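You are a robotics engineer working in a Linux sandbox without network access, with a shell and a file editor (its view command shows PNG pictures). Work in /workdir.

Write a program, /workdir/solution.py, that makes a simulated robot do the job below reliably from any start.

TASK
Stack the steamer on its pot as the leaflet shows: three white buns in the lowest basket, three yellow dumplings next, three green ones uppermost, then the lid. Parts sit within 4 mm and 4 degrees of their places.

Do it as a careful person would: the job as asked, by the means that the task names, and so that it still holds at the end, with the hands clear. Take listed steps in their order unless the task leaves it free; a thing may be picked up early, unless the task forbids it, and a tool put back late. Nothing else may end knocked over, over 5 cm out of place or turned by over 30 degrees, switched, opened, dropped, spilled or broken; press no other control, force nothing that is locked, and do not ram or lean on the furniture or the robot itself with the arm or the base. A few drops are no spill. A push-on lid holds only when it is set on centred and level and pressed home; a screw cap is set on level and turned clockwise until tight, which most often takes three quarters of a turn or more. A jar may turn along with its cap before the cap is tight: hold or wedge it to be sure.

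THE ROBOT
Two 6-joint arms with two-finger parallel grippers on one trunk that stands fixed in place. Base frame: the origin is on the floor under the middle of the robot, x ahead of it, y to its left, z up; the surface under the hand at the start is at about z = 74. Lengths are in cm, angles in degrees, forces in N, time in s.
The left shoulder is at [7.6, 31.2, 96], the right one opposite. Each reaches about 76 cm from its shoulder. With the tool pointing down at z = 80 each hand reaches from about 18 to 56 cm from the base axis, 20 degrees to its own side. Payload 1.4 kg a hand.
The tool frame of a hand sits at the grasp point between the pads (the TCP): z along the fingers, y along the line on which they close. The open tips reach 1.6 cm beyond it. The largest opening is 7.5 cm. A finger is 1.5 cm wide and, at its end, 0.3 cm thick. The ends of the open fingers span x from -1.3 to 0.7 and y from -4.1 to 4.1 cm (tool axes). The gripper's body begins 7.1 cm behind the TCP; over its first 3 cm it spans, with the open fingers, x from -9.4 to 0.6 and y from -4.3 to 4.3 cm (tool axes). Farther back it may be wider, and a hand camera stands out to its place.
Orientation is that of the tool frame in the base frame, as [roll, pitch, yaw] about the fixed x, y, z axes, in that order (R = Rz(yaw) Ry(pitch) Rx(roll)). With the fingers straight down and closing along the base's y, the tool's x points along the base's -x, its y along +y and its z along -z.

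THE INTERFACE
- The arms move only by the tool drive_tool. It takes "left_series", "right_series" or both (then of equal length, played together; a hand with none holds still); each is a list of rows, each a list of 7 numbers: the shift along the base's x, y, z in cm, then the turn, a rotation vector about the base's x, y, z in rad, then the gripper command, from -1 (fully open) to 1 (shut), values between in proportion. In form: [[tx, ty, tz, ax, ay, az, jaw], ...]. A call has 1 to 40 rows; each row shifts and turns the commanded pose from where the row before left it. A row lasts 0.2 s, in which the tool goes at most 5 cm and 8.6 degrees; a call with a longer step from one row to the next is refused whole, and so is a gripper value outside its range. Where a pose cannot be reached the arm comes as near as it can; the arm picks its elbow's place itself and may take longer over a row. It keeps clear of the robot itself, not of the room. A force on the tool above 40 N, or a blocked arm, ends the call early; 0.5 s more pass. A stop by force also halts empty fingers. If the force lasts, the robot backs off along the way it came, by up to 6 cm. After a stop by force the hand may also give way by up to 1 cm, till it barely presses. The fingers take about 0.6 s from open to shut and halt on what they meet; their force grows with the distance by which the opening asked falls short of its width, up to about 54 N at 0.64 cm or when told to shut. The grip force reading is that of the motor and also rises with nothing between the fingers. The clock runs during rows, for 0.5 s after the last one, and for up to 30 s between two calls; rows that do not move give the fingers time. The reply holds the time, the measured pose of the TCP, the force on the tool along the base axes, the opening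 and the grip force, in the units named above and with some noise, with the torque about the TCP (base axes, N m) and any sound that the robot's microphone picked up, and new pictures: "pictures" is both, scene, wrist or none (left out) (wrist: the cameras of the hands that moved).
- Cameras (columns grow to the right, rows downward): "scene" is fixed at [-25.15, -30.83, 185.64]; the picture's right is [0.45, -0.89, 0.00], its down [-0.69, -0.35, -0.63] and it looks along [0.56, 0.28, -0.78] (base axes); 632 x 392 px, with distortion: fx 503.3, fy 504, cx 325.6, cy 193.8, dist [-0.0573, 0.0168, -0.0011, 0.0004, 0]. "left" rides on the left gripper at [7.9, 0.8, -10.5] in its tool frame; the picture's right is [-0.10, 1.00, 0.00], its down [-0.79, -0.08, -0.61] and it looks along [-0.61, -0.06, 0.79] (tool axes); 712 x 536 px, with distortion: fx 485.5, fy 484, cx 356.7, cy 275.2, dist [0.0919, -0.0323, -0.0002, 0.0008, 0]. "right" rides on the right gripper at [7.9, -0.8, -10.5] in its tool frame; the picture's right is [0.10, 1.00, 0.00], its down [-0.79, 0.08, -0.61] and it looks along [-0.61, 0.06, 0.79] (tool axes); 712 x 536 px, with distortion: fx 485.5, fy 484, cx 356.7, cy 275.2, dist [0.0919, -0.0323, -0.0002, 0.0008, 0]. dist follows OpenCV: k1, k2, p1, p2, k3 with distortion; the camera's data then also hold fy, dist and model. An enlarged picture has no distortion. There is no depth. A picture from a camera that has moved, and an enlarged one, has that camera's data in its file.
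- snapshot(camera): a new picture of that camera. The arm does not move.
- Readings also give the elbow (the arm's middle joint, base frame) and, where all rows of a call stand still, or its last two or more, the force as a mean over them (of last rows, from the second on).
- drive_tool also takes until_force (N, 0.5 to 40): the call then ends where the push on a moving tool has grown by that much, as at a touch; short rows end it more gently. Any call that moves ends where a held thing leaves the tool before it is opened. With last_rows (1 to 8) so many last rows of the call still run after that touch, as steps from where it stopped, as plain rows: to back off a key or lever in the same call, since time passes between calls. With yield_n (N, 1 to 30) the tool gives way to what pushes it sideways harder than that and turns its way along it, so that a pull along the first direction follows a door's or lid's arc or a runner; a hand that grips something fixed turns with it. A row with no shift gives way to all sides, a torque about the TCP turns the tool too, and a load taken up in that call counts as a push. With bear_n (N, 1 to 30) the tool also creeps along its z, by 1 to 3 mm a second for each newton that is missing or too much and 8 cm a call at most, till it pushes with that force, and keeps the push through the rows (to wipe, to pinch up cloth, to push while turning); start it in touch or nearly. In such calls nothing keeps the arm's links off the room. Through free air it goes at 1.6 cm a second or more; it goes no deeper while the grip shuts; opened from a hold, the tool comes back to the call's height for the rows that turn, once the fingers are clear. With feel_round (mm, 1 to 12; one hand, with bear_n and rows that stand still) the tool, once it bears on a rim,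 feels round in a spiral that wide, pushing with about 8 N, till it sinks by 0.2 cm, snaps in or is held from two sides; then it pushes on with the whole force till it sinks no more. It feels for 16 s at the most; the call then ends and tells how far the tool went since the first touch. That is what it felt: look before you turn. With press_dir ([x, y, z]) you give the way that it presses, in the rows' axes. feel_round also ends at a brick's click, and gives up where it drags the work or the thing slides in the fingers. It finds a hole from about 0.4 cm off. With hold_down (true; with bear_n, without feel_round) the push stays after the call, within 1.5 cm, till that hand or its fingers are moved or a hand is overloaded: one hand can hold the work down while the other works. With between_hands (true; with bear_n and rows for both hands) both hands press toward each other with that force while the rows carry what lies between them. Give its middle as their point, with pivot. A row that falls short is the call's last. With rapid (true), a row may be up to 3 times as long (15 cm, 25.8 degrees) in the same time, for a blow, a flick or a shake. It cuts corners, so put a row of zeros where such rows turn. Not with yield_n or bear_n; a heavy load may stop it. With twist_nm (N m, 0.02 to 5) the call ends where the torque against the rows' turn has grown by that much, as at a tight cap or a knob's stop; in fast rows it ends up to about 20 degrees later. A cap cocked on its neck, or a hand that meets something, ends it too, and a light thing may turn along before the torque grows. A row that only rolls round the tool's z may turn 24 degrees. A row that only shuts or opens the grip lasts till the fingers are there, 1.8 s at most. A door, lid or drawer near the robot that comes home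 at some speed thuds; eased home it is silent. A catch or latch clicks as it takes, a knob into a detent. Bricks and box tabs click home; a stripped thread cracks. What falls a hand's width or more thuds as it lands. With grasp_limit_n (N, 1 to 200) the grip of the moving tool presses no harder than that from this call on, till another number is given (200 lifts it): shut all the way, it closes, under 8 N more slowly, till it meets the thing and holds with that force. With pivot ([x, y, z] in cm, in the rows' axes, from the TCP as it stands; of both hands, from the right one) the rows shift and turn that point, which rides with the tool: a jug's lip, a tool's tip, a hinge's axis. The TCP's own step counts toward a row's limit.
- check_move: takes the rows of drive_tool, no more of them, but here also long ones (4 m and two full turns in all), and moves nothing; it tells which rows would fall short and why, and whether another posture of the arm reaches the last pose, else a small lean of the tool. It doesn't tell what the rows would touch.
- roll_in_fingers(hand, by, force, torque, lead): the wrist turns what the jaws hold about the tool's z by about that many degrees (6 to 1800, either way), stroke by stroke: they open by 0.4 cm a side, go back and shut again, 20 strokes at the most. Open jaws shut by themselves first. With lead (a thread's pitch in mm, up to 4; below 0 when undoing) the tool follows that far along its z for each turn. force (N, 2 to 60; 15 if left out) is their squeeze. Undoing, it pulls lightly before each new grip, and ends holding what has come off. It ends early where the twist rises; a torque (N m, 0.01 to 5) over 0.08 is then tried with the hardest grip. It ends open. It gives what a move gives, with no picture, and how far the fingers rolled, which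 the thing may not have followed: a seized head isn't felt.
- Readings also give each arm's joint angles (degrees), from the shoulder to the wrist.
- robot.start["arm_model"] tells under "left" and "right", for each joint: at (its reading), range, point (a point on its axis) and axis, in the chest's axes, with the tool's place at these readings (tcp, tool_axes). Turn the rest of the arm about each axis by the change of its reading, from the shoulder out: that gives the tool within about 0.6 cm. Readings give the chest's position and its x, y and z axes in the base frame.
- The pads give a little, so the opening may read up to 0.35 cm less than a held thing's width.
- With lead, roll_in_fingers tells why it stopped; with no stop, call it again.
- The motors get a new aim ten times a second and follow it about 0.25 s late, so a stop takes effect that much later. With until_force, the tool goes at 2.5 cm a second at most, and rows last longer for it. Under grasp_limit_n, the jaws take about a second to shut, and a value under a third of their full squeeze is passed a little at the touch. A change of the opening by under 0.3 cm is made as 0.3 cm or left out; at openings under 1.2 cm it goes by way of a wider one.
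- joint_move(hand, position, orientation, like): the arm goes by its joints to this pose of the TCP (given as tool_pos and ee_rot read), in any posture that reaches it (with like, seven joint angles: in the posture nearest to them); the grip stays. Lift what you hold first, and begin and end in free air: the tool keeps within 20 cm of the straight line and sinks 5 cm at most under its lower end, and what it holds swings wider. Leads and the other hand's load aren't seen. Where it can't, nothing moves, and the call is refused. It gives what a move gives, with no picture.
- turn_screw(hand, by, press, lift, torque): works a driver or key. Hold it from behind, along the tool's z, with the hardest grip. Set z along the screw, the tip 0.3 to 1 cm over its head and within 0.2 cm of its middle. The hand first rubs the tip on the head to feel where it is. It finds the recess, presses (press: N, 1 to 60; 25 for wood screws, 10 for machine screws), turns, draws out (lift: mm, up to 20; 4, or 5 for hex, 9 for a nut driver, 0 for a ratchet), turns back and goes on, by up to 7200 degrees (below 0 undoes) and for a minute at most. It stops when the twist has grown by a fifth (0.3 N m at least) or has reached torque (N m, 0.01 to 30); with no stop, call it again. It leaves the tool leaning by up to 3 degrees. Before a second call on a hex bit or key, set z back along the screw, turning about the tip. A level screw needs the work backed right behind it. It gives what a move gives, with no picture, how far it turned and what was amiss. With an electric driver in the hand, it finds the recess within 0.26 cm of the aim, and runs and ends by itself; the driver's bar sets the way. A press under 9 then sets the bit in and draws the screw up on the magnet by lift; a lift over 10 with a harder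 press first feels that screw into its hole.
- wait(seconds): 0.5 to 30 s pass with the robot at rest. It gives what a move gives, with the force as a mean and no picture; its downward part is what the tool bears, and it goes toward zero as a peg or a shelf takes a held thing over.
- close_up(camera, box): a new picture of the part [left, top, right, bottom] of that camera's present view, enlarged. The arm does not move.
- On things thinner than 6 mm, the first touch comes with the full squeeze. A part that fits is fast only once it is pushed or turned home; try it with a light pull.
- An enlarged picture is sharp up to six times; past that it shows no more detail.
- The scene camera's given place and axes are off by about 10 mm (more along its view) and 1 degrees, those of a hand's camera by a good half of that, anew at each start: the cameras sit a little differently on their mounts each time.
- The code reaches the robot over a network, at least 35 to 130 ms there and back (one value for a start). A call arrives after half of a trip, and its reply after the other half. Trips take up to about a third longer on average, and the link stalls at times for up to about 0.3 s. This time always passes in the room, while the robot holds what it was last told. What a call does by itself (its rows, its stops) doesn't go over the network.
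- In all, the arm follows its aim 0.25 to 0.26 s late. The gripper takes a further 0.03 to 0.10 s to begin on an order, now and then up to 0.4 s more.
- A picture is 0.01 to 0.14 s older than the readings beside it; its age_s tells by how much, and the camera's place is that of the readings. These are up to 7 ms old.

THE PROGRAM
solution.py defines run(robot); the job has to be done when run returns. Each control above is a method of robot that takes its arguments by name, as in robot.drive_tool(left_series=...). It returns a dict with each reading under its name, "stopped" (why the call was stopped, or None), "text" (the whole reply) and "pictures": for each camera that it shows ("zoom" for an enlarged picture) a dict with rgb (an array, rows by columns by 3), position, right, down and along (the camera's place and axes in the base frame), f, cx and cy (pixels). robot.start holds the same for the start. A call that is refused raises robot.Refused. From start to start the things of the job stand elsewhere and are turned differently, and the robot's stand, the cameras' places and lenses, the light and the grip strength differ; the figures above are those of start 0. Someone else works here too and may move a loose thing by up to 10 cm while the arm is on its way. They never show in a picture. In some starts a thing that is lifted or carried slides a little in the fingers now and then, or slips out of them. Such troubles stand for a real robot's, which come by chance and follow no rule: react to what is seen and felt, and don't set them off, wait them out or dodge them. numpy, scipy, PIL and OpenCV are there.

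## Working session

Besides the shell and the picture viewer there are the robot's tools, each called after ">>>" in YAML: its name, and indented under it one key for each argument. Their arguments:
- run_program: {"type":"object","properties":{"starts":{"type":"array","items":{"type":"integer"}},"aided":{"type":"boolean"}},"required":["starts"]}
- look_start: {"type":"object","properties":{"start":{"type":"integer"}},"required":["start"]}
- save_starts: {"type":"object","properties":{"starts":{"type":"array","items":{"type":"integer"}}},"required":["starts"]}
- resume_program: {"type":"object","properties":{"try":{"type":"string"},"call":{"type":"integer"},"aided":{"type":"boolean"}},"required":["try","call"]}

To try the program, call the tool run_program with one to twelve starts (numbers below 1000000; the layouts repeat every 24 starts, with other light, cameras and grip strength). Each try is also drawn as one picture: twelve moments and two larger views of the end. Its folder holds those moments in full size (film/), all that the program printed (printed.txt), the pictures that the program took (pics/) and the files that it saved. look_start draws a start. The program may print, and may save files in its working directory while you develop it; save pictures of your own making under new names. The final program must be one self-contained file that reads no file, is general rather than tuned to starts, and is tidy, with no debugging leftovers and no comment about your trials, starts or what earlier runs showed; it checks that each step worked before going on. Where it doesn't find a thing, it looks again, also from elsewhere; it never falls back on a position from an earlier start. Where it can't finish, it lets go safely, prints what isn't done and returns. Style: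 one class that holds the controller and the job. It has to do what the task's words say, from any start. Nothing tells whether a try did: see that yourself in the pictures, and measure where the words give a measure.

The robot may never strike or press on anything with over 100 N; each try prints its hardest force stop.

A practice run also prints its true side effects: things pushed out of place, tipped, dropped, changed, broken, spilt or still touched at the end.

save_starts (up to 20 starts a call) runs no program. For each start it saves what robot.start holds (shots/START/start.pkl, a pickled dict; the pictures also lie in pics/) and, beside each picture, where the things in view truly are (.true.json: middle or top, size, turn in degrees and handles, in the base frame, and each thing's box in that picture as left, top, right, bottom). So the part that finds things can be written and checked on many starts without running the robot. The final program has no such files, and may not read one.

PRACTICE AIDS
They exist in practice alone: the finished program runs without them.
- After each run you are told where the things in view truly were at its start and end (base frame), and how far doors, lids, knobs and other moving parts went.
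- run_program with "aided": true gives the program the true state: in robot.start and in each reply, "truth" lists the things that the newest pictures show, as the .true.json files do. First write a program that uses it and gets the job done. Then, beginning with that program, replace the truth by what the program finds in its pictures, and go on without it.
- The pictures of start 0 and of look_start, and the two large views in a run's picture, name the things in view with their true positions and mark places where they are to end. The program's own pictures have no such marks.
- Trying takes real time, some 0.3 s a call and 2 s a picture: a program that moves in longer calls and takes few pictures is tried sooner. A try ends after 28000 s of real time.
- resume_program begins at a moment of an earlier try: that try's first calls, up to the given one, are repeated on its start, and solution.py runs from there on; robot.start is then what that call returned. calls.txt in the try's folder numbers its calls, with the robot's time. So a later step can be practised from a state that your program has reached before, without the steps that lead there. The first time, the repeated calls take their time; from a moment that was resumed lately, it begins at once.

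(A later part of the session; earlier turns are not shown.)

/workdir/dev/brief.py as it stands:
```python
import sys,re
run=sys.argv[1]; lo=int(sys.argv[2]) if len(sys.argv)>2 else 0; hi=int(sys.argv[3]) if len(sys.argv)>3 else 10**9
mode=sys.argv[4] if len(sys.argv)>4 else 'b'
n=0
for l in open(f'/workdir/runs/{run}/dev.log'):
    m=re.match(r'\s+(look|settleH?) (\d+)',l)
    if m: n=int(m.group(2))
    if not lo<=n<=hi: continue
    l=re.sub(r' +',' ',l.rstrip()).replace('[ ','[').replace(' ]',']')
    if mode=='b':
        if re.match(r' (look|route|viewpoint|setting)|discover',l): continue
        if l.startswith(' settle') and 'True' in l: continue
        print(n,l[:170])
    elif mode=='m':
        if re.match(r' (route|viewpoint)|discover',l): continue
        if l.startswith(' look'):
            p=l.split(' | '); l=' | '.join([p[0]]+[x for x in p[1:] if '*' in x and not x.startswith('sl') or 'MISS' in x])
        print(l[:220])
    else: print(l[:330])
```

```bash
cd /workdir && python dev/brief.py 013_start4 300 600 f | grep -v "route\|viewpoint" | sed 's/ | sl[^|]*//g; s/ tl0\/0//g' | cut -c1-260
```

```text
 look 302 l t522 7 | ba 0.71/2 e[-0. -0.03 0.01] | ba 0.78/1 e[0.02 0. 0.02] | gr 0.93/1 e[-0.06 -0.06 -0.06] | sh 0.95/1 e[0.03 0.04 -0.02]
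 settleH 303 True 1 [0.43 0.03 0. 0.67 -0.6 -0.24] -> [-0.11 -0.12 0. -0.09 0.92 -0.17]
 settle 307 True 4 [-0.42 -0.2 -0.87 -0.31 1.92 -0.18] -> [0.04 0.03 0. 0.71 0.37 -0.58]
closed shumai 3.02 [-0.28 -0.06 -0.03 0.73 1.32 -0.66]
 look 311 l t535 3 | gr 0.93/2 e[-0.07 -0.06 -0.06] | sh* 0.85/3 e[0.02 -0.03 0.05]
 setting merit 1.20 [0. 0. 0.1 0. 0. 12.] held [2. -0.04 2.04 -82.02 -101.24 41.43]
 look 317 l t548 2 | ba 0.99/3 e[0.01 -0. 0.] | sh* 0.86/4 e[0.02 -0.06 -0.04] tl8/6
 look 319 r t549 4 | ba 0.96/2 e[0.02 -0.01 0.] | sh* 1.00/3 e[-0. 0.05 0.11] tl7/6
 setting merit 1.28 [0. 0. 0.1 0. 0. 12.] held [1.96 -0.04 1.99 -82.97 -101.55 39.88]
 settle 320 True 1 [-0.08 -0.41 -0.76 1.3 1.61 0.07] -> [0.06 -0.18 0.22 0.73 1.03 0.02]
 settleH 325 True 4 [0.15 -0.07 -0. -0.29 0.12 -0.08] -> [0.04 -0.03 -0. 0. 0.25 0.08]
 settle 326 True 0 [0.01 -0.02 -0.2 0.09 0.43 0.08] -> [0.01 -0.02 -0.2 0.09 0.43 0.08]
plan shumai [48.1 10.8 75.2] left 1.37 5.9 tilt 48.0 incline 0.0 lean 0.0 heads 0.0 15.0
 look 335 l t580 3 | ba 0.76/2 e[-0.01 -0.02 0.] | ba 0.80/1 e[0. -0.01 0.01] | sh 1.00/1 e[-0.06 0.03 -0.03]
 settle 335 True 0 [-0.13 0.14 0.07 -0.12 0.01 0.8] -> [-0.13 0.14 0.07 -0.12 0.01 0.8]
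 look 338 l t583 3 | ba 0.82/2 e[-0. -0.02 0.01] | sh 0.97/1 e[-0.06 0.03 -0.03] | gr 0.90/2 e[-0.03 -0. -0.06]
 settleH 339 True 1 [0.24 -0.25 0. -0.5 -0.03 0.16] -> [0.09 -0.13 0. -0.19 0.39 0.19]
 settle 340 True 1 [-0.26 0.1 -1.04 0.5 1.56 0.2] -> [-0.06 -0.04 0.01 0.04 0.83 0.21]
closed shumai 3.1 [-0.04 0.01 0.04 0.18 0.75 0.32]
 look 344 l t591 4 | ba 0.77/3 e[0.01 -0.03 0.01] | gr 0.86/2 e[-0.03 0. -0.06] | gr 0.89/1 e[-0.05 0.15 -0.06] | sh* 0.97/4 e[-0.05 0.01 -0.03]
 setting merit 0.77 [0. 0. 0.1 0. 0. -27.] held [1.86 0.01 2.18 -0.2 -131.73 0.55]
 look 349 l t600 2 | ba 0.98/3 e[0.02 0.01 0.01] | sh* 0.97/0 e[0.12 0.08 -0.11] tl6/5
 look 351 r t601 3 | ba 0.94/1 e[0.01 0.01 0.01] | sh 0.93/0 e[-0.01 0.01 0.] | sh* 0.78/2 e[0.2 0.1 -0.05] tl6/5
 setting merit 0.82 [0. 0. 0.1 0. 0. -27.] held [1.8 0. 2.21 -0.42 -131.41 0.06]
 settle 352 True 1 [-0.03 0.35 -0.61 0.67 0.3 0.18] -> [0.23 0.09 0.19 0.07 -0.57 -0.01]
 settleH 354 True 1 [0.01 -0.09 0. -0.51 0.02 0.08] -> [0.01 0. 0. -0.26 -0.02 0.19]
 settle 355 True 0 [0.01 -0.03 0.13 -0.29 -0.07 0.14] -> [0.01 -0.03 0.13 -0.29 -0.07 0.14]
plan shumai [35.2 6.2 75.2] left 0.95 5.9 tilt 36.0 incline -5.0 lean 0.0 heads 48.0 -3.0
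 look 364 l t631 5 | ba 0.70/5 e[-0. -0.02 0.01] | gr 0.82/4 e[-0.05 0.15 -0.06] | sh 0.97/4 e[0.04 0.01 -0.04]
 settle 364 True 0 [-0.09 0.07 -0. -0.05 0.16 0.25] -> [-0.09 0.07 -0. -0.05 0.16 0.25]
 look 367 l t634 4 | gr 0.85/3 e[-0.05 0.14 -0.06] | sh 0.90/4 e[0.04 0.01 -0.04]
 settleH 368 True 1 [0.34 -0.45 0. -0.72 -0.04 0.1] -> [0.14 -0.14 0. 0.11 0.43 0.06]
 settle 369 True 1 [-0.1 0.16 -0.78 1.08 1.25 0.08] -> [-0.03 0.08 -0.04 0.63 0.87 0.1]
closed shumai 3.14 [-0.03 0.08 0.14 0.57 0.82 0.1]
 look 373 l t642 3 | gr 0.93/3 e[-0.05 0.14 -0.06] | sh* 0.93/5 e[0.01 0.05 -0.01] tl1/1
 setting merit 0.65 [0. 0. 0.1 -0. -0. -99.] held [1.36 0.19 2.44 68.97 -128.95 -14.29]
 look 378 l t654 4 | ba 0.92/2 e[0.03 0.03 0.01] | sh 0.85/1 e[-0.04 0.04 -0.01] | sh 0.95/1 e[0.01 0.12 0.01] | sh* 0.88/5 e[-0.12 0.11 0.06] tl7/8
 look 380 r t656 6 | ba 0.94/0 e[0.01 0.04 0.01] | sh 0.92/2 e[-0.05 0.1 0.01] | sh 0.95/1 e[-0.03 0.04 -0.] | sh* 1.00/2 e[-0.07 0.1 0.05] tl7/8
 setting merit 0.55 [0. 0. 0.25 -7.03 -0.55 -110.88] held [1.33 0.14 2.46 69.07 -130.25 -15.52]
 look 384 l t659 4 | ba 0.98/4 e[0.02 0.02 0.02] | sh 0.88/1 e[-0.07 0.09 0.01] | sh 0.86/1 e[-0.04 0.04 -0.01] | sh* 0.96/2 e[-0.16 0.05 0.13] tl11/11
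 look 386 r t661 6 | ba 0.94/0 e[0.01 0.02 0.02] | sh 0.86/0 e[-0.08 0.09 0.01] | sh 0.95/1 e[-0.03 0.04 -0.01] | sh* 1.00/1 e[-0.13 0.05 0.11] tl11/11
 setting merit 0.56 [0. 0. 0.25 -7.03 -0.55 -110.88] held [1.31 0.11 2.49 69.07 -130.91 -16.26]
 settle 387 True 1 [-0.12 0.04 -0.62 0.91 1.1 -0.23] -> [0.17 -0.06 -0.04 0.54 0.31 -0.2]
 settleH 388 True 0 [0.01 0.06 0. -0.03 0.03 -0.16] -> [0.01 0.06 0. -0.03 0.03 -0.16]
 settle 389 True 0 [-0.06 0.13 -0.23 0.11 0.28 -0.12] -> [-0.06 0.13 -0.23 0.11 0.28 -0.12]
 look 395 l t681 5 | ba 0.37/9 MISS e[0. -0.02 0.01] | ba 0.55/4 MISS e[0. -0.02 0.01] | ba 0.95/2 e[0.04 0.02 0.02] | sh 0.92/3 e[-0.06 0.1 0.01] | sh 0.92/3 e[0. 0.06 -0.01] | sh 0.96/6 e[-0.14 0.08 0.01]
 look 399 r t686 7 | ba 0.68/11 e[0.01 0. 0.01] | ba 0.87/23 e[-0.08 -0.28 0.01] | ba 0.88/1 e[-0.08 -0.28 0.01] | sh 0.80/2 e[-0.18 -0.22 -0.01] | sh 0.92/8 e[-0.22 -0.34 -0.02] | sh 0.84/12 e[-0.15 -0.27 -0.03]
reviewed shumai [0.35 0.04 0.14 0.] [2, 2, 2]
reviewed shumai [0.34 0.02 0.06 0.] [2, 2, 2]
reviewed shumai [0.42 0.02 0.15 0.] [2, 2, 2]
plan shumai [65.8 0.9 85.4] left 1.72 5.9 tilt 54.0 incline 0.0 lean 0.0 heads -45.0 -9.0
 look 406 l t706 1 | ba 0.80/28 e[-0.86 -0.26 -0.07] tl1/0 | ba 0.86/8 e[-0.86 -0.26 -0.07] tl1/0
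 settle 408 True 2 [-0.94 -0.02 -0.55 0.36 0.43 -0.03] -> [0.11 0.24 -0.16 -0.4 -1.77 0.49]
 look 411 l t714 0 |
 settleH 411 True 0 [0.04 0.09 -0. 0.31 0.09 0.2] -> [0.04 0.09 -0. 0.31 0.09 0.2]
 settle 412 True 1 [-0.07 0.15 -0.99 0.65 0.91 0.22] -> [-0.01 0.1 -0.12 0.3 0.25 0.13]
closed shumai 2.98 [0.04 -0.01 0.4 -0.01 -0.22 -0.03]
 look 416 l t721 0 |
 setting merit 1.09 [0. 0. 0.1 0. 0. 48.] held [1.65 0.01 1.88 -106.16 -86.13 54.03]
 look 421 l t730 2 | ba 0.85/13 e[0.02 -0.26 -0.08] tl1/0 | sh* 0.78/5 e[-0.68 0.04 -0.01] tl6/6
 look 423 r t731 2 | ba 0.95/12 e[-0.08 -0.12 -0.06] tl1/0 | sh 0.96/0 e[-0.21 -0.07 -0.07]
 setting merit 1.10 [0. 0. 0.1 0. 0. 45.] held [1.56 0.11 1.81 -106.09 -85.99 54.01]
 settle 425 True 2 [0.59 -0.24 -0.54 0.55 0.27 -2.93] -> [0.05 0.04 0.11 0.85 0.64 -0.66]
 settleH 430 True 4 [0.28 -0.09 -0. 0.15 0.01 -0.05] -> [-0.07 -0.05 0. 0.53 0.73 -0.15]
 settle 431 True 0 [-0.06 -0.03 -0.17 0.58 0.82 -0.13] -> [-0.06 -0.03 -0.17 0.58 0.82 -0.13]
plan shumai [64.2 7.2 85.4] right 1.38 4.9 tilt 57.0 incline 0.0 lean 0.0 heads 42.0 39.0
 look 440 r t762 2 | ba 0.91/3 e[-0.07 -0.11 -0.05] tl1/0 | sh 0.95/4 e[-0.2 -0.06 -0.05]
 settle 440 True 0 [-0.19 0.18 -0.26 -0.13 0.04 0.11] -> [-0.19 0.18 -0.26 -0.13 0.04 0.11]
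 look 443 r t767 0 |
 settleH 444 True 1 [0.08 0.19 -0. 0.02 0.26 0.05] -> [-0.01 0.02 -0. -0.1 0.72 -0.11]
 settle 449 True 5 [-0.11 -0.04 -1.13 -0.6 1.55 -0.11] -> [-0.14 0.02 0.03 -0.84 0.66 -0.78]
closed shumai 3.04 [0.03 0.13 0.26 -0.49 0.05 -0.76]
 look 453 r t780 0 |
 setting merit 1.05 [0. 0. 0.1 0. 0. -27.] held [1.79 -0.02 1.93 26.24 -120.45 -14.82]
 look 458 r t786 2 | ba 0.96/14 e[-0.09 -0.12 -0.04] tl1/0 | sh* 0.80/4 e[-0.14 -0.12 0.12] tl6/5
 look 460 l t787 5 | ba 0.92/10 e[-0.07 -0.02 -0.08] tl1/0 | sh 0.77/12 e[-0.2 0.03 -0.13] | sh 0.97/6 e[-0.32 0.14 -0.05] | sh* 0.79/1 e[-0.02 -0.08 -0.06] tl6/6
 setting merit 1.05 [0. 0. 0.1 0. 0. -24.] held [1.7 0.03 1.89 26.59 -120.12 -14.11]
 settle 461 True 1 [0.01 -0.15 -0.75 -1.26 -0.54 2.83] -> [-0.06 0.04 -0.14 -0.2 -0.03 0.83]
 settleH 466 True 4 [0.2 0.14 -0. -0.13 -0.07 0.17] -> [0.01 0.03 0. -0.32 0.45 0.07]
 settle 467 True 0 [-0. 0.02 -0.11 -0.36 0.54 0.07] -> [-0. 0.02 -0.11 -0.36 0.54 0.07]
plan shumai [59.9 2.8 85.3] left 0.64 4.9 tilt 36.0 incline -9.0 lean 0.0 heads -24.0 -21.0
 look 476 l t817 4 | ba 0.96/10 e[-0.04 -0.07 -0.06] tl1/0 | sh 0.95/1 e[-0.15 -0.03 -0.11] | sh 0.97/2 e[-0.29 0. -0.05] | sh 0.82/2 e[-0.04 -0.1 -0.08]
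 settle 477 True 1 [-0.12 -0.44 0.01 -0.09 -0.01 -0.2] -> [0.06 -0.08 -0.01 -0.06 0.01 0.16]
 look 480 l t823 2 | ba 0.89/9 e[-0.03 -0.06 -0.08] tl1/0 | sh 1.00/1 e[-0.28 0.02 -0.05]
 settleH 480 True 0 [0.07 -0.05 -0. -0.09 -0.14 0.2] -> [0.07 -0.05 -0. -0.09 -0.14 0.2]
 settle 482 True 2 [-0.03 0.01 -0.9 0.3 0.66 0.21] -> [-0.01 0.02 0.13 -0. -0.03 0.21]
closed shumai 3.01 [0.32 -0.15 0.46 -0.4 -0.84 0.19]
 look 486 l t830 2 | ba 0.71/7 e[0. -0.01 0.01] | ba 0.90/9 e[0.03 -0.04 -0.06] tl1/0
 setting merit 0.29 [0. 0. 0.25 -7.39 0.39 -125.86] held [0.92 0.33 2.4 70.31 -127.37 -10.3]
 look 491 l t838 4 | ba 0.99/9 e[0.04 -0.01 -0.07] tl1/0 | sh 0.88/0 e[0.02 -0.06 -0.07] | sh 0.97/1 e[-0.2 0.07 -0.04] | sh* 0.82/6 e[0.12 0.05 -0.23] tl10/16
 look 493 r t839 6 | ba 0.95/2 e[0.01 -0. -0.05] | sh 0.82/3 e[-0.01 -0.06 -0.07] | sh 0.95/1 e[-0.17 0.06 -0.04] | sh* 1.00/7 e[0.06 0.08 -0.1] tl11/16
 setting merit -0.14 [0. 0. 0.95 -7.11 -0.37 -113.88] held [0.78 0.26 2.19 69.68 -128.83 -14.06]
 look 497 l t843 4 | ba 0.99/14 e[0.01 -0.02 -0.04] | sh 0.85/2 e[-0. -0.06 -0.07] | sh 0.89/2 e[-0.17 0.03 -0.04] | sh* 0.86/2 e[-0.02 0.08 -0.07] tl10/14
 look 499 r t845 6 | ba 0.96/1 e[0.01 -0.01 -0.04] | sh 0.82/2 e[-0.01 -0.06 -0.07] | sh 0.90/0 e[-0.16 0.03 -0.04] | sh* 0.96/2 e[-0. 0.1 -0.03] tl11/14
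 setting merit -0.21 [0. 0. 0.95 -6.95 -0.73 -107.89] held [0.76 0.26 2.18 69.23 -129.54 -16.29]
 settle 500 True 1 [-0.06 -0.28 -0.82 1.34 0.37 6.31] -> [-0.01 -0.15 0.12 0.72 -0.5 1.87]
 settleH 506 True 5 [0.22 -0.12 0. 0.05 -0.29 0.14] -> [-0.05 0.03 0. 0.13 0.36 0.03]
 settle 507 True 0 [-0.05 0.02 -0.13 0.22 0.54 0.02] -> [-0.05 0.02 -0.13 0.22 0.54 0.02]
 look 513 l t872 5 | ba 0.44/5 MISS e[0. -0.01 0.01] | ba 0.54/2 MISS e[0. -0.01 0.01] | ba 0.91/4 e[0.04 -0.01 -0.03] | sh 0.88/2 e[0.03 -0.05 -0.07] | sh 0.72/4 e[-0.12 0.01 -0.04] | sh 0.85/2 e[-0.16 0.27 -0.04]
 look 517 r t877 8 | ba 0.63/12 e[0.01 0.02 0.02] | ba 0.87/15 e[-0.01 -0.09 -0.04] | sh 0.82/2 e[-0.02 -0.13 -0.07] | sh 1.00/21 e[-0.31 -0.5 -0.05] | sh 0.85/2 e[-0.31 -0.5 -0.05] | sh 0.57/1 e[-0.16 -0.07 -0.05]
reviewed shumai [0.61 0.01 0.18 0.] [2, 2, 2]
reviewed shumai [0.18 0.03 0.22 0.] [2, 2, 2]
reviewed shumai [0.8 0.01 0.13 0.] [2, 2, 2]
plan shumai [66.5 0.8 85.4] left 1.61 5.9 tilt 54.0 incline 0.0 lean 0.0 heads -30.0 -9.0
 look 524 l t896 1 | ba 0.88/20 e[0.17 0.37 -0.15] tl1/0 | ba 0.86/15 e[0.17 0.37 -0.15] tl1/0
 settle 525 True 1 [0.26 0.15 -0.17 0.09 -0.35 -0.12] -> [0.14 0.01 -0.27 0.22 -0.19 -0.22]
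 look 528 l t902 0 |
 settleH 530 True 2 [0.16 -0.1 -0. 0.09 -0.2 -0.08] -> [0.04 0.07 0. 0.24 0.26 0.05]
 settle 535 True 5 [-0.09 0.15 -1.27 0.7 1.28 0.07] -> [0.02 0.01 0.01 0.26 0.24 -0.07]
closed shumai 2.98 [0.02 -0.02 0.17 0.19 0.12 -0.1]
 look 539 l t918 0 |
 setting merit 1.14 [0. 0. 0.1 0. 0. 60.] held [1.85 0. 2.01 -121.6 -70.42 62.31]
 look 544 l t925 2 | ba 0.87/23 e[0.4 -0.39 -0.07] tl1/0 | ba 0.84/7 e[0.4 -0.39 -0.07] tl1/0 | sh* 0.67/8 e[-0.2 0.04 0.07] tl6/6
 look 546 r t926 2 | ba 0.94/11 e[-0.05 -0.08 -0.03] tl1/0 | sh 0.93/1 e[-0.08 -0.13 -0.06]
 setting merit 1.12 [0. 0. 0.1 0. 0. 63.] held [1.73 0.11 1.89 -121.45 -70.63 62.88]
 settle 547 True 1 [-0.42 -0.64 -0.84 -0.5 0.65 2.73] -> [-0.04 0.06 -0.09 0.27 -0.05 1.]
 settleH 552 True 4 [0.16 -0.18 -0. -0.09 -0.39 0.01] -> [0.03 0.05 -0. 0.13 0.14 -0.01]
 settle 553 True 0 [0.05 0.01 0.16 0.05 -0.03 -0.03] -> [0.05 0.01 0.16 0.05 -0.03 -0.03]
plan shumai [59.7 2. 85.4] left 0.37 4.9 tilt 36.0 incline -9.0 lean 0.0 heads -9.0 -21.0
 look 562 l t954 4 | ba 0.96/10 e[0.01 0.04 -0.04] | sh 0.93/1 e[-0.02 0. -0.07] | sh 0.67/7 e[-0.34 -0.3 -0.1] | sh 1.00/1 e[-0.11 0.04 -0.03]
 settle 565 False 3 [0.04 0.47 -0.22 -0.11 0.2 0.4] -> [-0.09 -0.15 -0.52 -0.25 -0.07 -0.25]
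 look 568 l t963 2 | ba 0.61/9 e[0.01 0.01 0.01] | ba 0.87/6 e[0.05 0.02 -0.01]
 settleH 570 True 2 [0.03 -0.34 -0. -0.11 -0.03 -0.22] -> [0.01 -0.15 -0. -0. 0.18 -0.14]
 settle 572 True 2 [-0.09 -0.08 -0.92 0.42 0.97 -0.13] -> [-0.13 0.14 0.13 0.25 0.71 0.05]
closed shumai 3.34 [-0.1 0.07 0.19 0.05 0.47 -0.02]
 look 576 l t973 2 | ba 0.62/9 e[0. 0.01 0.01] | ba 0.89/1 e[0.07 0.02 -0.01]
 setting merit 0.91 [0. 0. 0.1 -0. -0. -120.] held [1.46 0.34 2.32 83.03 -118.58 -15.57]
 look 581 l t980 4 | ba 0.99/13 e[0.07 0.03 0.01] | sh 0.93/2 e[0.04 0.01 -0.02] | sh 0.92/1 e[-0.02 0.07 -0.03] | sh* 0.73/14 e[-0.08 0.22 0.63] tl5/9
 look 583 r t981 4 | ba 0.97/2 e[0.06 0.04 0.01] | sh 0.81/2 e[0.03 0. -0.02] | sh 0.83/1 e[-0.02 0.07 -0.02] | sh* 0.84/13 e[-0.04 0.04 0.39] tl6/9
 setting merit 1.03 [0. 0. 0.1 -0. -0. -123.] held [1.62 0.19 2.67 83.23 -118.65 -15.15]
 settle 584 True 1 [0.04 0.24 -0.15 0.13 0.33 -3.14] -> [0.12 0.22 -0.1 -0.27 0.41 -1.12]
 settleH 589 True 4 [0.35 -0.28 -0. -0.11 -0.47 0.22] -> [-0.04 -0.05 0. 0.36 0.32 -0.13]
 settle 590 True 0 [-0.04 -0.01 -0.37 0.5 0.58 -0.09] -> [-0.04 -0.01 -0.37 0.5 0.58 -0.09]
 look 596 l t1006 5 | ba 0.51/4 MISS e[0.01 0.02 0.01] | ba 0.49/7 MISS e[0.01 0.02 0.01] | ba 0.95/8 e[0.09 0.06 0.01] | sh 0.93/10 e[0.04 0.03 -0.01] | sh 0.77/2 e[-0. 0.1 -0.02] | sh 0.80/3 e[0.09 -0.05 0.01]
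 look 600 r t1013 6 | ba 0.55/14 e[-0.01 0.01 0.01] | ba 0.88/27 e[0.08 0.31 0.07] | ba 0.89/5 e[0.08 0.31 0.07] | sh 0.93/1 e[0.04 0.29 0.04] | sh 0.88/1 e[0.04 0.21 0.05] | sh 0.84/2 e[-0.01 0.36 0.02]
reviewed shumai [0.15 0.05 0.1 0.] [2, 2, 2]
reviewed shumai [0.37 0.03 0.2 0.] [2, 2, 2]
reviewed shumai [0.38 0.02 0.04 0.] [2, 2, 2]
plan shumai [64.4 7.6 85.5] right 1.36 4.9 tilt 57.0 incline 0.0 lean 0.0 heads 45.0 39.0
```

```bash
cd /workdir && cat dev/tile.py; python dev/tile.py /tmp/a.png 2 1.0 runs/013_start4/v395.jpg runs/013_start4/v399.jpg runs/013_start4/v406.jpg runs/013_start4/v411.jpg
```

```text
import sys, cv2, numpy as np
def tile(ims, cols, scale=1.0):
    ims=[cv2.resize(i,None,fx=scale,fy=scale,interpolation=cv2.INTER_AREA) if scale!=1 else i for i in ims]
    H=max(i.shape[0] for i in ims);W=max(i.shape[1] for i in ims)
    ims=[cv2.copyMakeBorder(i,0,H-i.shape[0],0,W-i.shape[1],0) for i in ims]
    while len(ims)%cols: ims.append(ims[0]*0)
    return np.vstack([np.hstack(ims[k:k+cols]) for k in range(0,len(ims),cols)])
if __name__=='__main__':
    out=sys.argv[1]; cols=int(sys.argv[2]); sc=float(sys.argv[3])
    ims=[]
    for f in sys.argv[4:]:
        i=cv2.imread(f); cv2.putText(i,f.split('/')[-1][:-4],(5,22),0,0.7,(0,255,255),2); ims.append(i)
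    cv2.imwrite(out,tile(ims,cols,sc))
```

View /tmp/a.png

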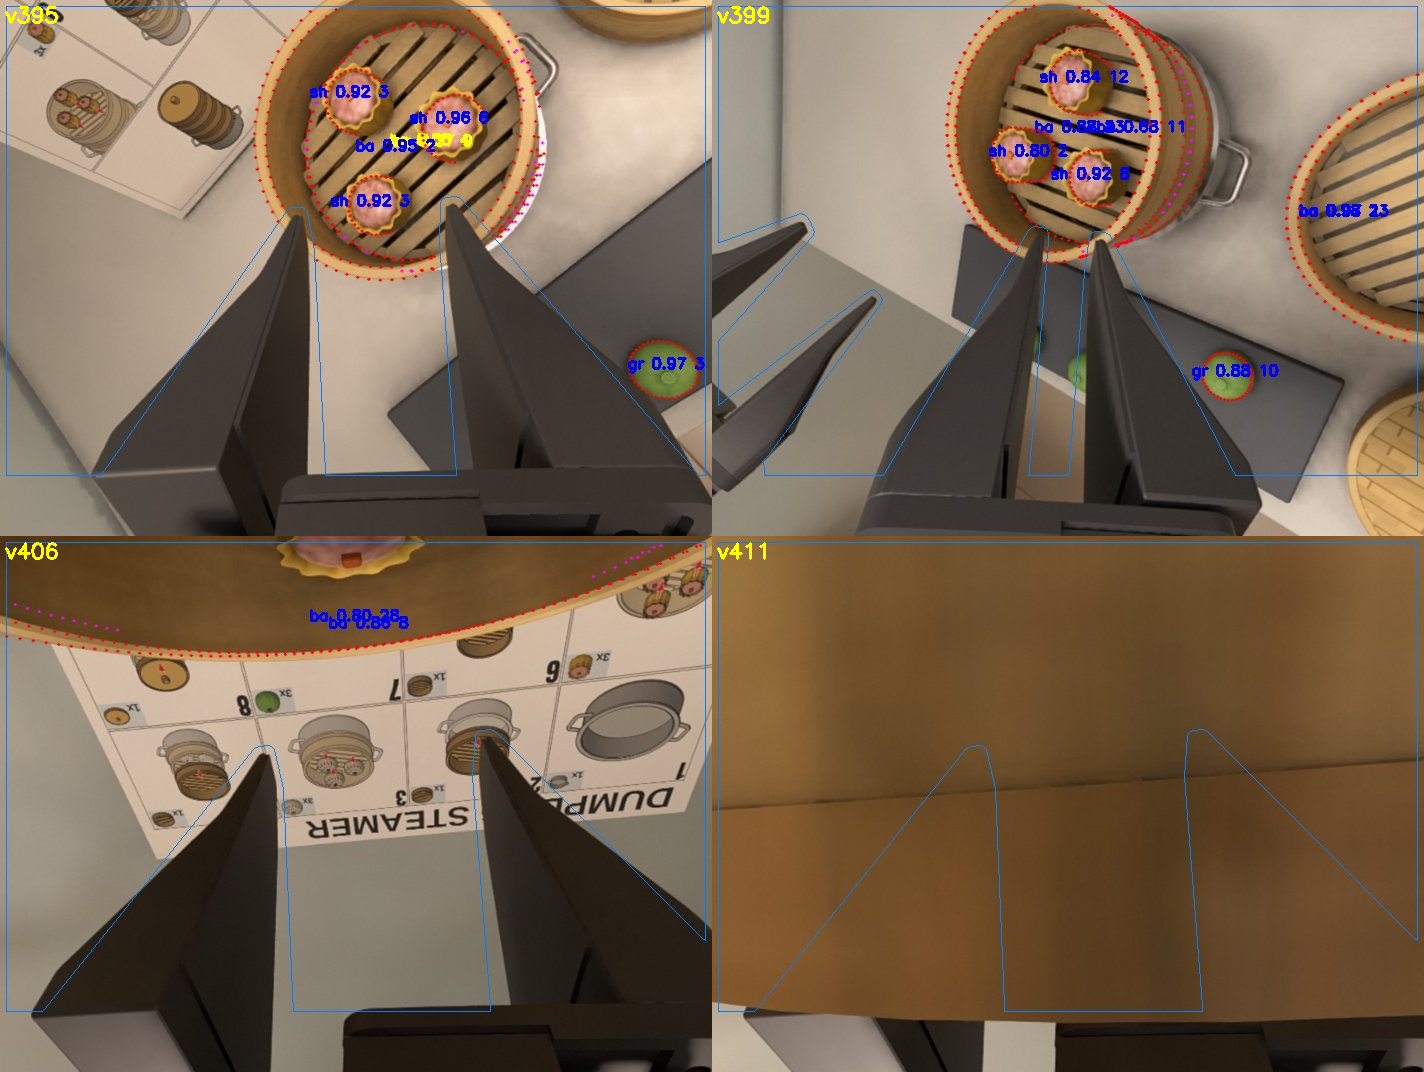

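```bash
cd /workdir && python dev/brief.py 013_start0 0 330 m | cut -c1-200 | sed -n 1,175p
```

```text
handles 45.9
plan basket [71.1 38.7 74.] left 2.11 4.0 tilt 40.0 incline 0.0 lean 0.0 heads -24.0 -24.0
 look 47 l t98 2
 settle 48 True 1 [-0.17 -0.43 -0.46 -0.13 0.46 -0.5] -> [-0.06 -0.17 -0.46 -0.13 0.09 -0.22]
 look 51 l t104 2
 settleH 54 True 3 [0.37 -0.01 -0. 0.08 -0.05 -0.] -> [0. 0.06 0. -0.06 0.88 -0.01]
 settle 55 True 1 [-0.3 0.04 -1.1 -0.16 1.92 -0.01] -> [0.02 0.05 0.02 -0.06 0.86 -0.03]
closed basket 0.59 [0.09 0.08 0.39 0.12 0.57 -0.05]
 setting merit 1.69 [0. 0. 0. 0. 0. -46.22] held [2.96 7.54 3.3 -29.08 -136.87 10.58]
 look 62 l t125 1 | ba* 1.00/1 e[0.19 -0.01 0.18] tl4/5
 look 64 r t126 7 | ba* 0.92/3 e[0.02 -0.01 0.13] tl4/5
 setting merit 1.70 [0. 0. 0. 0. 0. -46.22] held [2.57 7.64 3.29 -28.24 -137.45 13.07]
 settle 65 True 1 [-0.3 -0.22 -0.77 -1.67 1.06 -0.07] -> [0.21 0.2 -0.23 -0.45 -0.24 -0.03]
 look 68 r t132 6 | ba* 0.89/3 e[-0.01 -0.01 -0.04] tl2/2
 setting merit 1.69 [0. 0. 0. 0. 0. -46.22] held [2.5 7.65 3.31 -28.4 -138.09 12.86]
 settleH 70 True 2 [0.08 0.14 0. 0.66 0.63 0.31] -> [0.02 -0.02 0. 0.63 0.51 0.17]
 look 73 r t140 7 | ba* 0.89/0 e[0.04 0.01 -0.03] tl1/1
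seated? [-0.03 0.08 0.07 -0.17 -0.68 -46.25] -0.0
 look 79 l t152 4
 look 83 r t156 10
reviewed basket [0.21 0.12 0.45 3.1] [2]
plan basket [63.2 5.1 79.1] left 2.14 4.0 tilt 32.0 incline 0.0 lean 0.0 heads -67.0 -63.0
 look 90 l t168 2
 settle 91 True 1 [-0.62 -0.18 -0.55 0.59 0.97 -0.41] -> [-0.18 0.07 -0.43 0.19 0.31 -0.14]
 look 94 l t173 2
 settleH 96 True 2 [0.14 -0.16 0. -0.2 -0.25 0.12] -> [-0.08 0.02 0. 0.04 0.29 0.19]
 settle 97 True 1 [-0.35 0.17 -1.51 0.7 1.68 0.21] -> [0.14 -0.08 0.17 -0.21 -0.23 0.18]
closed basket 0.59 [0.3 -0.16 0.29 -0.37 -0.7 0.1]
 setting merit 1.65 [0. 0. 0. 0. 0. -43.05] held [2.17 7.59 3.76 -82.85 -127.68 23.86]
 look 104 l t187 2 | ba* 0.93/0 e[-0.01 -0.01 -0.17] tl4/5
 look 106 r t189 6 | ba* 0.97/9 e[0.01 0.02 -0.13] tl5/5
 setting merit 1.70 [0. 0. 0. 0. 0. -40.14] held [1.9 7.63 3.96 -82.54 -127.58 24.83]
 settle 107 True 1 [-0.51 0.13 -1.12 -0.22 1.49 2.76] -> [0.09 -0.14 0.4 -0.26 -0.69 0.71]
 look 110 r t194 6 | ba* 0.94/2 e[0.02 -0.04 -0.02] tl3/3
 setting merit 1.70 [0. 0. 0. 0. 0. -40.15] held [1.86 7.68 3.97 -82.82 -128.18 24.69]
 settleH 112 True 2 [0.1 0.07 0. 0.48 0.7 -0.09] -> [0.05 0.03 0. 0.38 0.75 -0.11]
 look 115 r t202 6 | ba* 0.96/2 e[0.03 -0.02 -0.11] tl1/1
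seated? [-0.01 -0.04 -0.01 -0. -1.22 -39.95] 0.2
 look 121 l t213 6
 look 126 r t226 3
reviewed basket [0.32 0.04 0.21 0.09] [2]
plan basket [63.2 4.5 79.2] left 2.12 4.0 tilt 36.0 incline 0.0 lean 0.0 heads -60.0 -60.0
 look 133 l t236 2
 settle 134 True 1 [-0.26 0.19 -0.43 -0.16 0.37 0.16] -> [0.04 0.07 -0.34 -0.53 -0.39 0.17]
 look 137 l t242 2
 settleH 137 True 0 [0.13 0.09 0. 0.19 0.26 -0.02] -> [0.13 0.09 0. 0.19 0.26 -0.02]
 settle 138 True 1 [-0.05 0.2 -1.05 0.66 1.21 -0.] -> [0.14 0.06 0.09 0.21 0.17 -0.02]
closed basket 0.55 [0. -0.12 0.1 0.38 0.03 -0.6]
 setting merit 1.70 [0. 0. 0. 0. 0. -39.93] held [2.7 7.56 3.73 -79.54 -124.02 26.31]
 look 145 l t253 2 | ba* 0.90/0 e[0.02 0.04 -0.04] tl5/5
 look 147 r t255 3 | ba* 0.94/5 e[0.05 -0.09 -0.13] tl5/5
 setting merit 1.70 [0. 0. 0. 0. 0. -36.43] held [2.38 7.61 3.68 -78.96 -124.26 28.34]
 settle 148 True 1 [-0.16 0.32 -1.36 -0.84 1.81 3.46] -> [0.02 0.24 -0.28 0.1 0.42 1.28]
 look 151 r t261 3 | ba* 0.92/2 e[-0.04 -0.15 -0.06] tl1/1
 setting merit 1.70 [0. 0. 0. 0. 0. -36.14] held [2.34 7.66 3.69 -79.22 -124.73 28.13]
 settleH 157 False 6 [0.3 -0.38 0. 0.12 -0.15 0.14] -> [-0.07 -0.16 0. 0.32 0.59 -0.02]
 look 160 r t273 3 | ba* 0.92/1 e[-0.06 -0.03 -0.07] tl1/1
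seated? [0.21 0.14 0.23 -0.01 -1.26 -36.03] -0.0
 look 163 r t277 3 | ba* 0.88/0 e[-0.04 -0.14 -0.02] tl1/1
 setting merit 1.70 [0. 0. 0. 0. 0. -35.91] held [2.3 7.62 3.69 -79.37 -125.07 28.07]
 settleH 169 False 6 [0.36 -0.27 0. 0.1 -0.27 0.23] -> [0.2 -0.26 0. -0.02 0.04 -0.07]
 look 172 r t289 3 | ba* 0.92/1 e[-0.04 -0.13 -0.03] tl0/0
seated? [-0.12 0.17 -0.03 0.22 -0.23 -35.9] -0.0
 look 175 r t293 3 | ba* 0.91/1 e[-0.02 -0.17 -0.02] tl1/1
 setting merit 1.70 [0. 0. 0. 0. 0. -35.85] held [2.26 7.68 3.65 -79.43 -125.2 28.05]
 settleH 176 True 1 [0.33 -0.08 0. 0.2 -0.24 0.21] -> [-0.03 -0.03 0. 0.43 0.4 0.1]
 look 179 r t299 3 | ba* 0.94/1 e[0. -0.06 -0.06] tl1/1
seated? [0.03 0.03 0.04 -0.01 -0.59 -35.92] -0.1
 look 185 l t310 4
 look 189 r t314 3
reviewed basket [0.1 0.01 0.07 0.08] [2]
plan bun [59.6 22.5 75.2] left 1.58 6.8 tilt 48.0 incline 0.0 lean 0.0 heads -36.0 -14.0
 look 196 l t328 4
 settle 197 True 1 [-0.24 0.28 -0.66 0.03 1.06 0.25] -> [-0.03 0.19 -0.44 -0.31 0.36 -0.06]
 look 200 l t334 4
 settleH 203 True 3 [0.51 -0.23 -0. -0.13 -0.46 -0.1] -> [-0.03 -0.02 -0. -0.27 1.13 0.08]
 settle 205 True 2 [-0.26 -0.01 -0.67 -0.24 1.87 0.09] -> [-0.01 -0.13 -0.07 -0.89 1. -0.36]
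closed bun 2.95 [0.13 -0.13 0.05 -1.13 0.53 -0.47]
the fingers missed the bun
plan bun [59.6 22.5 75.2] left 1.58 6.8 tilt 48.0 incline 0.0 lean 0.0 heads -36.0 -14.0
 look 218 l t365 4
 settle 220 True 2 [0.78 -0.43 0.23 -0.08 -0.63 -0.12] -> [0.12 -0.06 -0.14 -0.85 1.33 -0.24]
 look 223 l t372 4
 settleH 224 True 1 [0.36 -0.02 0. -0.21 -0.24 -0.11] -> [0.02 -0.02 0. -0.17 0.65 -0.12]
 settle 226 True 2 [-0.4 0. -1.23 -0.12 2. -0.11] -> [0.08 0.07 -0.02 -0.88 0.49 -0.4]
closed bun 3.15 [0.07 0.04 -0.02 -1.04 0.46 -0.52]
the fingers missed the bun
plan bun [60.1 22.1 75.1] left 1.57 6.8 tilt 48.0 incline 0.0 lean 0.0 heads -60.0 -20.0
 look 237 l t396 5
 settle 237 True 0 [-0.16 0.13 -0.08 0.32 -0.33 -0.27] -> [-0.16 0.13 -0.08 0.32 -0.33 -0.27]
 look 240 l t400 3
 settleH 241 True 1 [0.6 0.07 -0. 0.25 -0.32 0.18] -> [-0.15 0.07 0. -0.25 1.55 0.14]
 settle 242 True 1 [-0.46 0.07 -0.9 -0.27 2.54 0.14] -> [-0.01 0.05 -0.1 -0.29 1.18 0.1]
closed bun 3.3 [0.18 0.05 0.04 -0.27 0.61 0.09]
the fingers missed the bun
plan bun [59.9 22. 75.] left 1.56 6.8 tilt 48.0 incline 0.0 lean 0.0 heads -12.0 -20.0
 look 251 l t423 2
 settle 252 True 1 [1.11 -0.22 -0.03 -0.08 0.83 0.72] -> [-0.09 -0.09 -0.1 -0.04 1.07 0.68]
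 look 255 l t428 1
 settleH 256 True 1 [0.51 -0.13 0. -0.32 -0.03 0.1] -> [0.02 -0.08 0. -0.18 1.37 0.08]
 settle 260 True 4 [-0.33 -0.03 -1.05 -0.04 2.47 0.08] -> [-0.04 -0.02 -0.17 -0.19 1.48 0.08]
EVENT 261 stopped in row 3 (left hand): the held thing left the tool; the commanded pose is now the measured one []
SHORT 261 stopped in row 3 (left hand): the held thing left the tool; the commanded pose is now the measured one []
the left hand was stopped
plan bun [61.3 21.8 75.] left 1.55 6.8 tilt 48.0 incline 0.0 lean 0.0 heads -72.0 -26.0
 look 268 l t454 4 | bu 0.09/1 MISS e[1.94 -0.76 -0.24] tl0/0 | bu 0.93/24 MISS e[1.94 -0.76 -0.24] tl0/0
a bun is no longer where it was
 look 272 l t460 5
 look 276 l t465 7
 look 272 l t465 6
 look 276 l t465 8
plan bun [58.8 22.3 75.2] left 1.58 6.8 tilt 48.0 incline 0.0 lean 0.0 heads 0.0 -32.0
 look 283 l t480 2
 settle 283 True 0 [-0.21 -0.09 -0.35 0.08 0.96 0.11] -> [-0.21 -0.09 -0.35 0.08 0.96 0.11]
 look 286 l t484 5
 settleH 287 True 1 [0.28 -0.05 0. -0.27 -0.41 -0.15] -> [0.06 0.06 0. 0. 0.15 0.03]
 settle 289 True 2 [-0.35 0.14 -1.2 0.23 1.47 0.04] -> [-0.02 0.06 -0.12 0.12 0.39 0.07]
closed bun 3.15 [0.2 -0.05 0.05 0.2 -0.36 0.11]
the fingers missed the bun
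plan bun [58.8 22.3 75.2] left 1.58 6.8 tilt 48.0 incline 0.0 lean 0.0 heads -60.0 -32.0
 look 298 l t508 5
 settle 298 True 0 [-0.01 -0.18 -0.14 -0.41 0.32 -0.39] -> [-0.01 -0.18 -0.14 -0.41 0.32 -0.39]
 look 301 l t511 4
 settleH 302 True 1 [0.31 -0.07 0. 0. -0.21 0.12] -> [-0.01 0.08 0. -0.01 0.67 0.31]
 settle 303 True 1 [-0.4 0.08 -1.13 -0.03 1.93 0.31] -> [-0.07 0.14 -0.15 0.04 0.86 0.37]
closed bun 3.34 [-0.03 0.1 0.07 -0.08 0.71 0.31]
the fingers missed the bun
plan bun [59. 22. 75.1] left 1.57 6.8 tilt 48.0 incline 0.0 lean 0.0 heads 0.0 -32.0
 look 313 l t536 2
 settle 315 True 2 [1.08 0.17 0.03 -0.05 -0.07 0.48] -> [0.03 0.17 -0.11 0.09 1.25 0.38]
 look 318 l t543 2 | bu 0.54/2 MISS e[0.5 -0.24 -0.14] tl0/0 | bu 0.69/4 MISS e[0.5 -0.24 -0.14] tl0/0
a bun is no longer where it was
 look 323 l t551 6
 look 327 l t559 4
 look 323 l t559 7
 look 327 l t559 4 | bu 0.50/9 MISS | bu 0.65/4 MISS
plan bun [58.9 22.1 75.2] left 1.58 6.8 tilt 48.0 incline 0.0 lean 0.0 heads -0.0 -32.0
```

```bash
cd /workdir && python dev/tile.py /tmp/a.png 3 0.66 runs/013_start0/v196.jpg runs/013_start0/v200.jpg runs/013_start0/v218.jpg runs/013_start0/v223.jpg runs/013_start0/v268.jpg runs/013_start0/v318.jpg runs/013_start4/v104.jpg runs/013_start4/v114.jpg runs/013_start4/v119.jpg; python dev/brief.py 013_start0 190 330 f | grep "look" | sed 's/ | sl[^|]*//g; s/ tl0\/0//g' | cut -c1-260;  python dev/brief.py 013_start0 330 2000 | grep closed | head -40 | awk '{printf "%s:%s:%s  ",$1,$3,$4}'
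```

```text
 look 196 l t328 4 | ba 0.88/9 e[-0.21 -0.08 0.02] | bu 0.79/0 e[-0.53 -0.26 -0.03] | bu 0.86/1 e[-0.64 -0.13 -0.03]
 look 200 l t334 4 | ba 0.90/9 e[-0.2 -0.09 0.03] | gr 0.83/2 e[-0.59 -0.17 -0.01] | bu 0.90/0 e[-0.66 -0.13 -0.03]
 look 218 l t365 4 | ba 0.82/0 e[-0.21 -0.09 0.04] | bu 0.80/1 e[-0.54 -0.26 -0.03] | bu 0.62/15 e[-0.43 -0.49 -0.08]
 look 223 l t372 4 | ba 0.88/1 e[-0.21 -0.09 0.04] | gr 1.00/1 e[-0.61 -0.18 -0.01] | bu 0.68/4 e[-0.41 -0.53 -0.12]
 look 237 l t396 5 | ba 0.90/6 e[-0.2 -0.09 0.05] | bu 0.90/1 e[-0.55 -0.27 -0.03] | bu 0.70/5 e[-0.54 -0.43 -0.16]
 look 240 l t400 3 | ba 0.86/4 e[-0.2 -0.09 0.06] | gr 1.00/1 e[-0.63 -0.19 -0.01] | bu 0.71/4 e[-0.43 -0.45 -0.18]
 look 251 l t423 2 | bu 0.68/15 e[0.99 -0.53 -0.23]
 look 255 l t428 1 | bu 0.80/2 e[1.15 -0.56 -0.24]
 look 268 l t454 4 | ba 0.94/5 e[-0.2 -0.09 0.07] | bu 0.82/10 e[-0.56 -0.27 -0.04] | bu 0.09/1 MISS e[1.94 -0.76 -0.24] | bu 0.93/24 MISS e[1.94 -0.76 -0.24]
 look 272 l t460 5 | ba 0.84/2 e[-0.21 -0.09 0.06]| sl 1.7 sh0.85 n1578 est 1.7
 look 276 l t465 7 | ba 0.85/6 e[-0.21 -0.08 0.06]| sl 1.8 sh0.90 n3549 est 1.7
 look 272 l t465 6 | ba 0.84/1 e[-0.21 -0.08 0.06]| sl 1.7 sh0.84 n1566 est 1.7
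 look 276 l t465 8 | ba 0.85/4 e[-0.21 -0.08 0.06]| sl 1.7 sh0.90 n3541 est 1.7
 look 283 l t480 2 | bu 0.61/2 e[-0.58 -0.31 -0.04]
 look 286 l t484 5 | bu 1.00/1 e[-0.53 -0.27 -0.04] | gr 1.00/1 e[-0.6 -0.22 -0.01] | bu 0.69/7 e[-0.57 -0.29 -0.04] | sh 0.74/1 e[-0.78 -0.05 -0.02]
 look 298 l t508 5 | ba 0.85/4 e[-0.21 -0.07 0.07] | bu 0.90/1 e[-0.54 -0.28 -0.04] | bu 0.72/5 e[-0.5 -0.35 -0.06]
 look 301 l t511 4 | ba 0.96/8 e[-0.21 -0.08 0.07] | gr 0.96/1 e[-0.62 -0.23 -0.01] | bu 0.82/7 e[-0.49 -0.44 -0.11]
 look 313 l t536 2 | bu 0.68/9 e[0.49 -0.24 -0.14]
 look 318 l t543 2 | bu 0.94/1 e[-0.54 -0.28 -0.04] | bu 0.54/2 MISS e[0.5 -0.24 -0.14] | bu 0.69/4 MISS e[0.5 -0.24 -0.14]
 look 323 l t551 6 | ba 0.78/3 e[-0.21 -0.08 0.06]
 look 327 l t559 4 | ba 0.98/10 e[-0.21 -0.07 0.07]
 look 323 l t559 7 | ba 0.79/3 e[-0.21 -0.07 0.07]
 look 327 l t559 4 | ba 0.98/6 e[-0.21 -0.07 0.07] | bu 0.50/9 MISS | bu 0.65/4 MISS
340:bun:3.17  361:bun:3.74  393:bun:4.03  421:bun:3.85  463:bun:3.63  488:bun:3.74  526:bun:3.76  553:bun:3.87  595:bun:3.83  636:basket:0.59  676:basket:0.62  716:shumai:3.08  745:shumai:3.08  782:shumai:3.17  823:shumai:3.23  865:basket:0.59  913:basket:0.55  980:basket:0.53  1022:basket:0.59  1087:basket:0.57  1139:green:3.43  1170:green:3.32  1201:green:3.48  1249:lid:2.27  1293:lid:2.31  1360:lid:2.31  
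```

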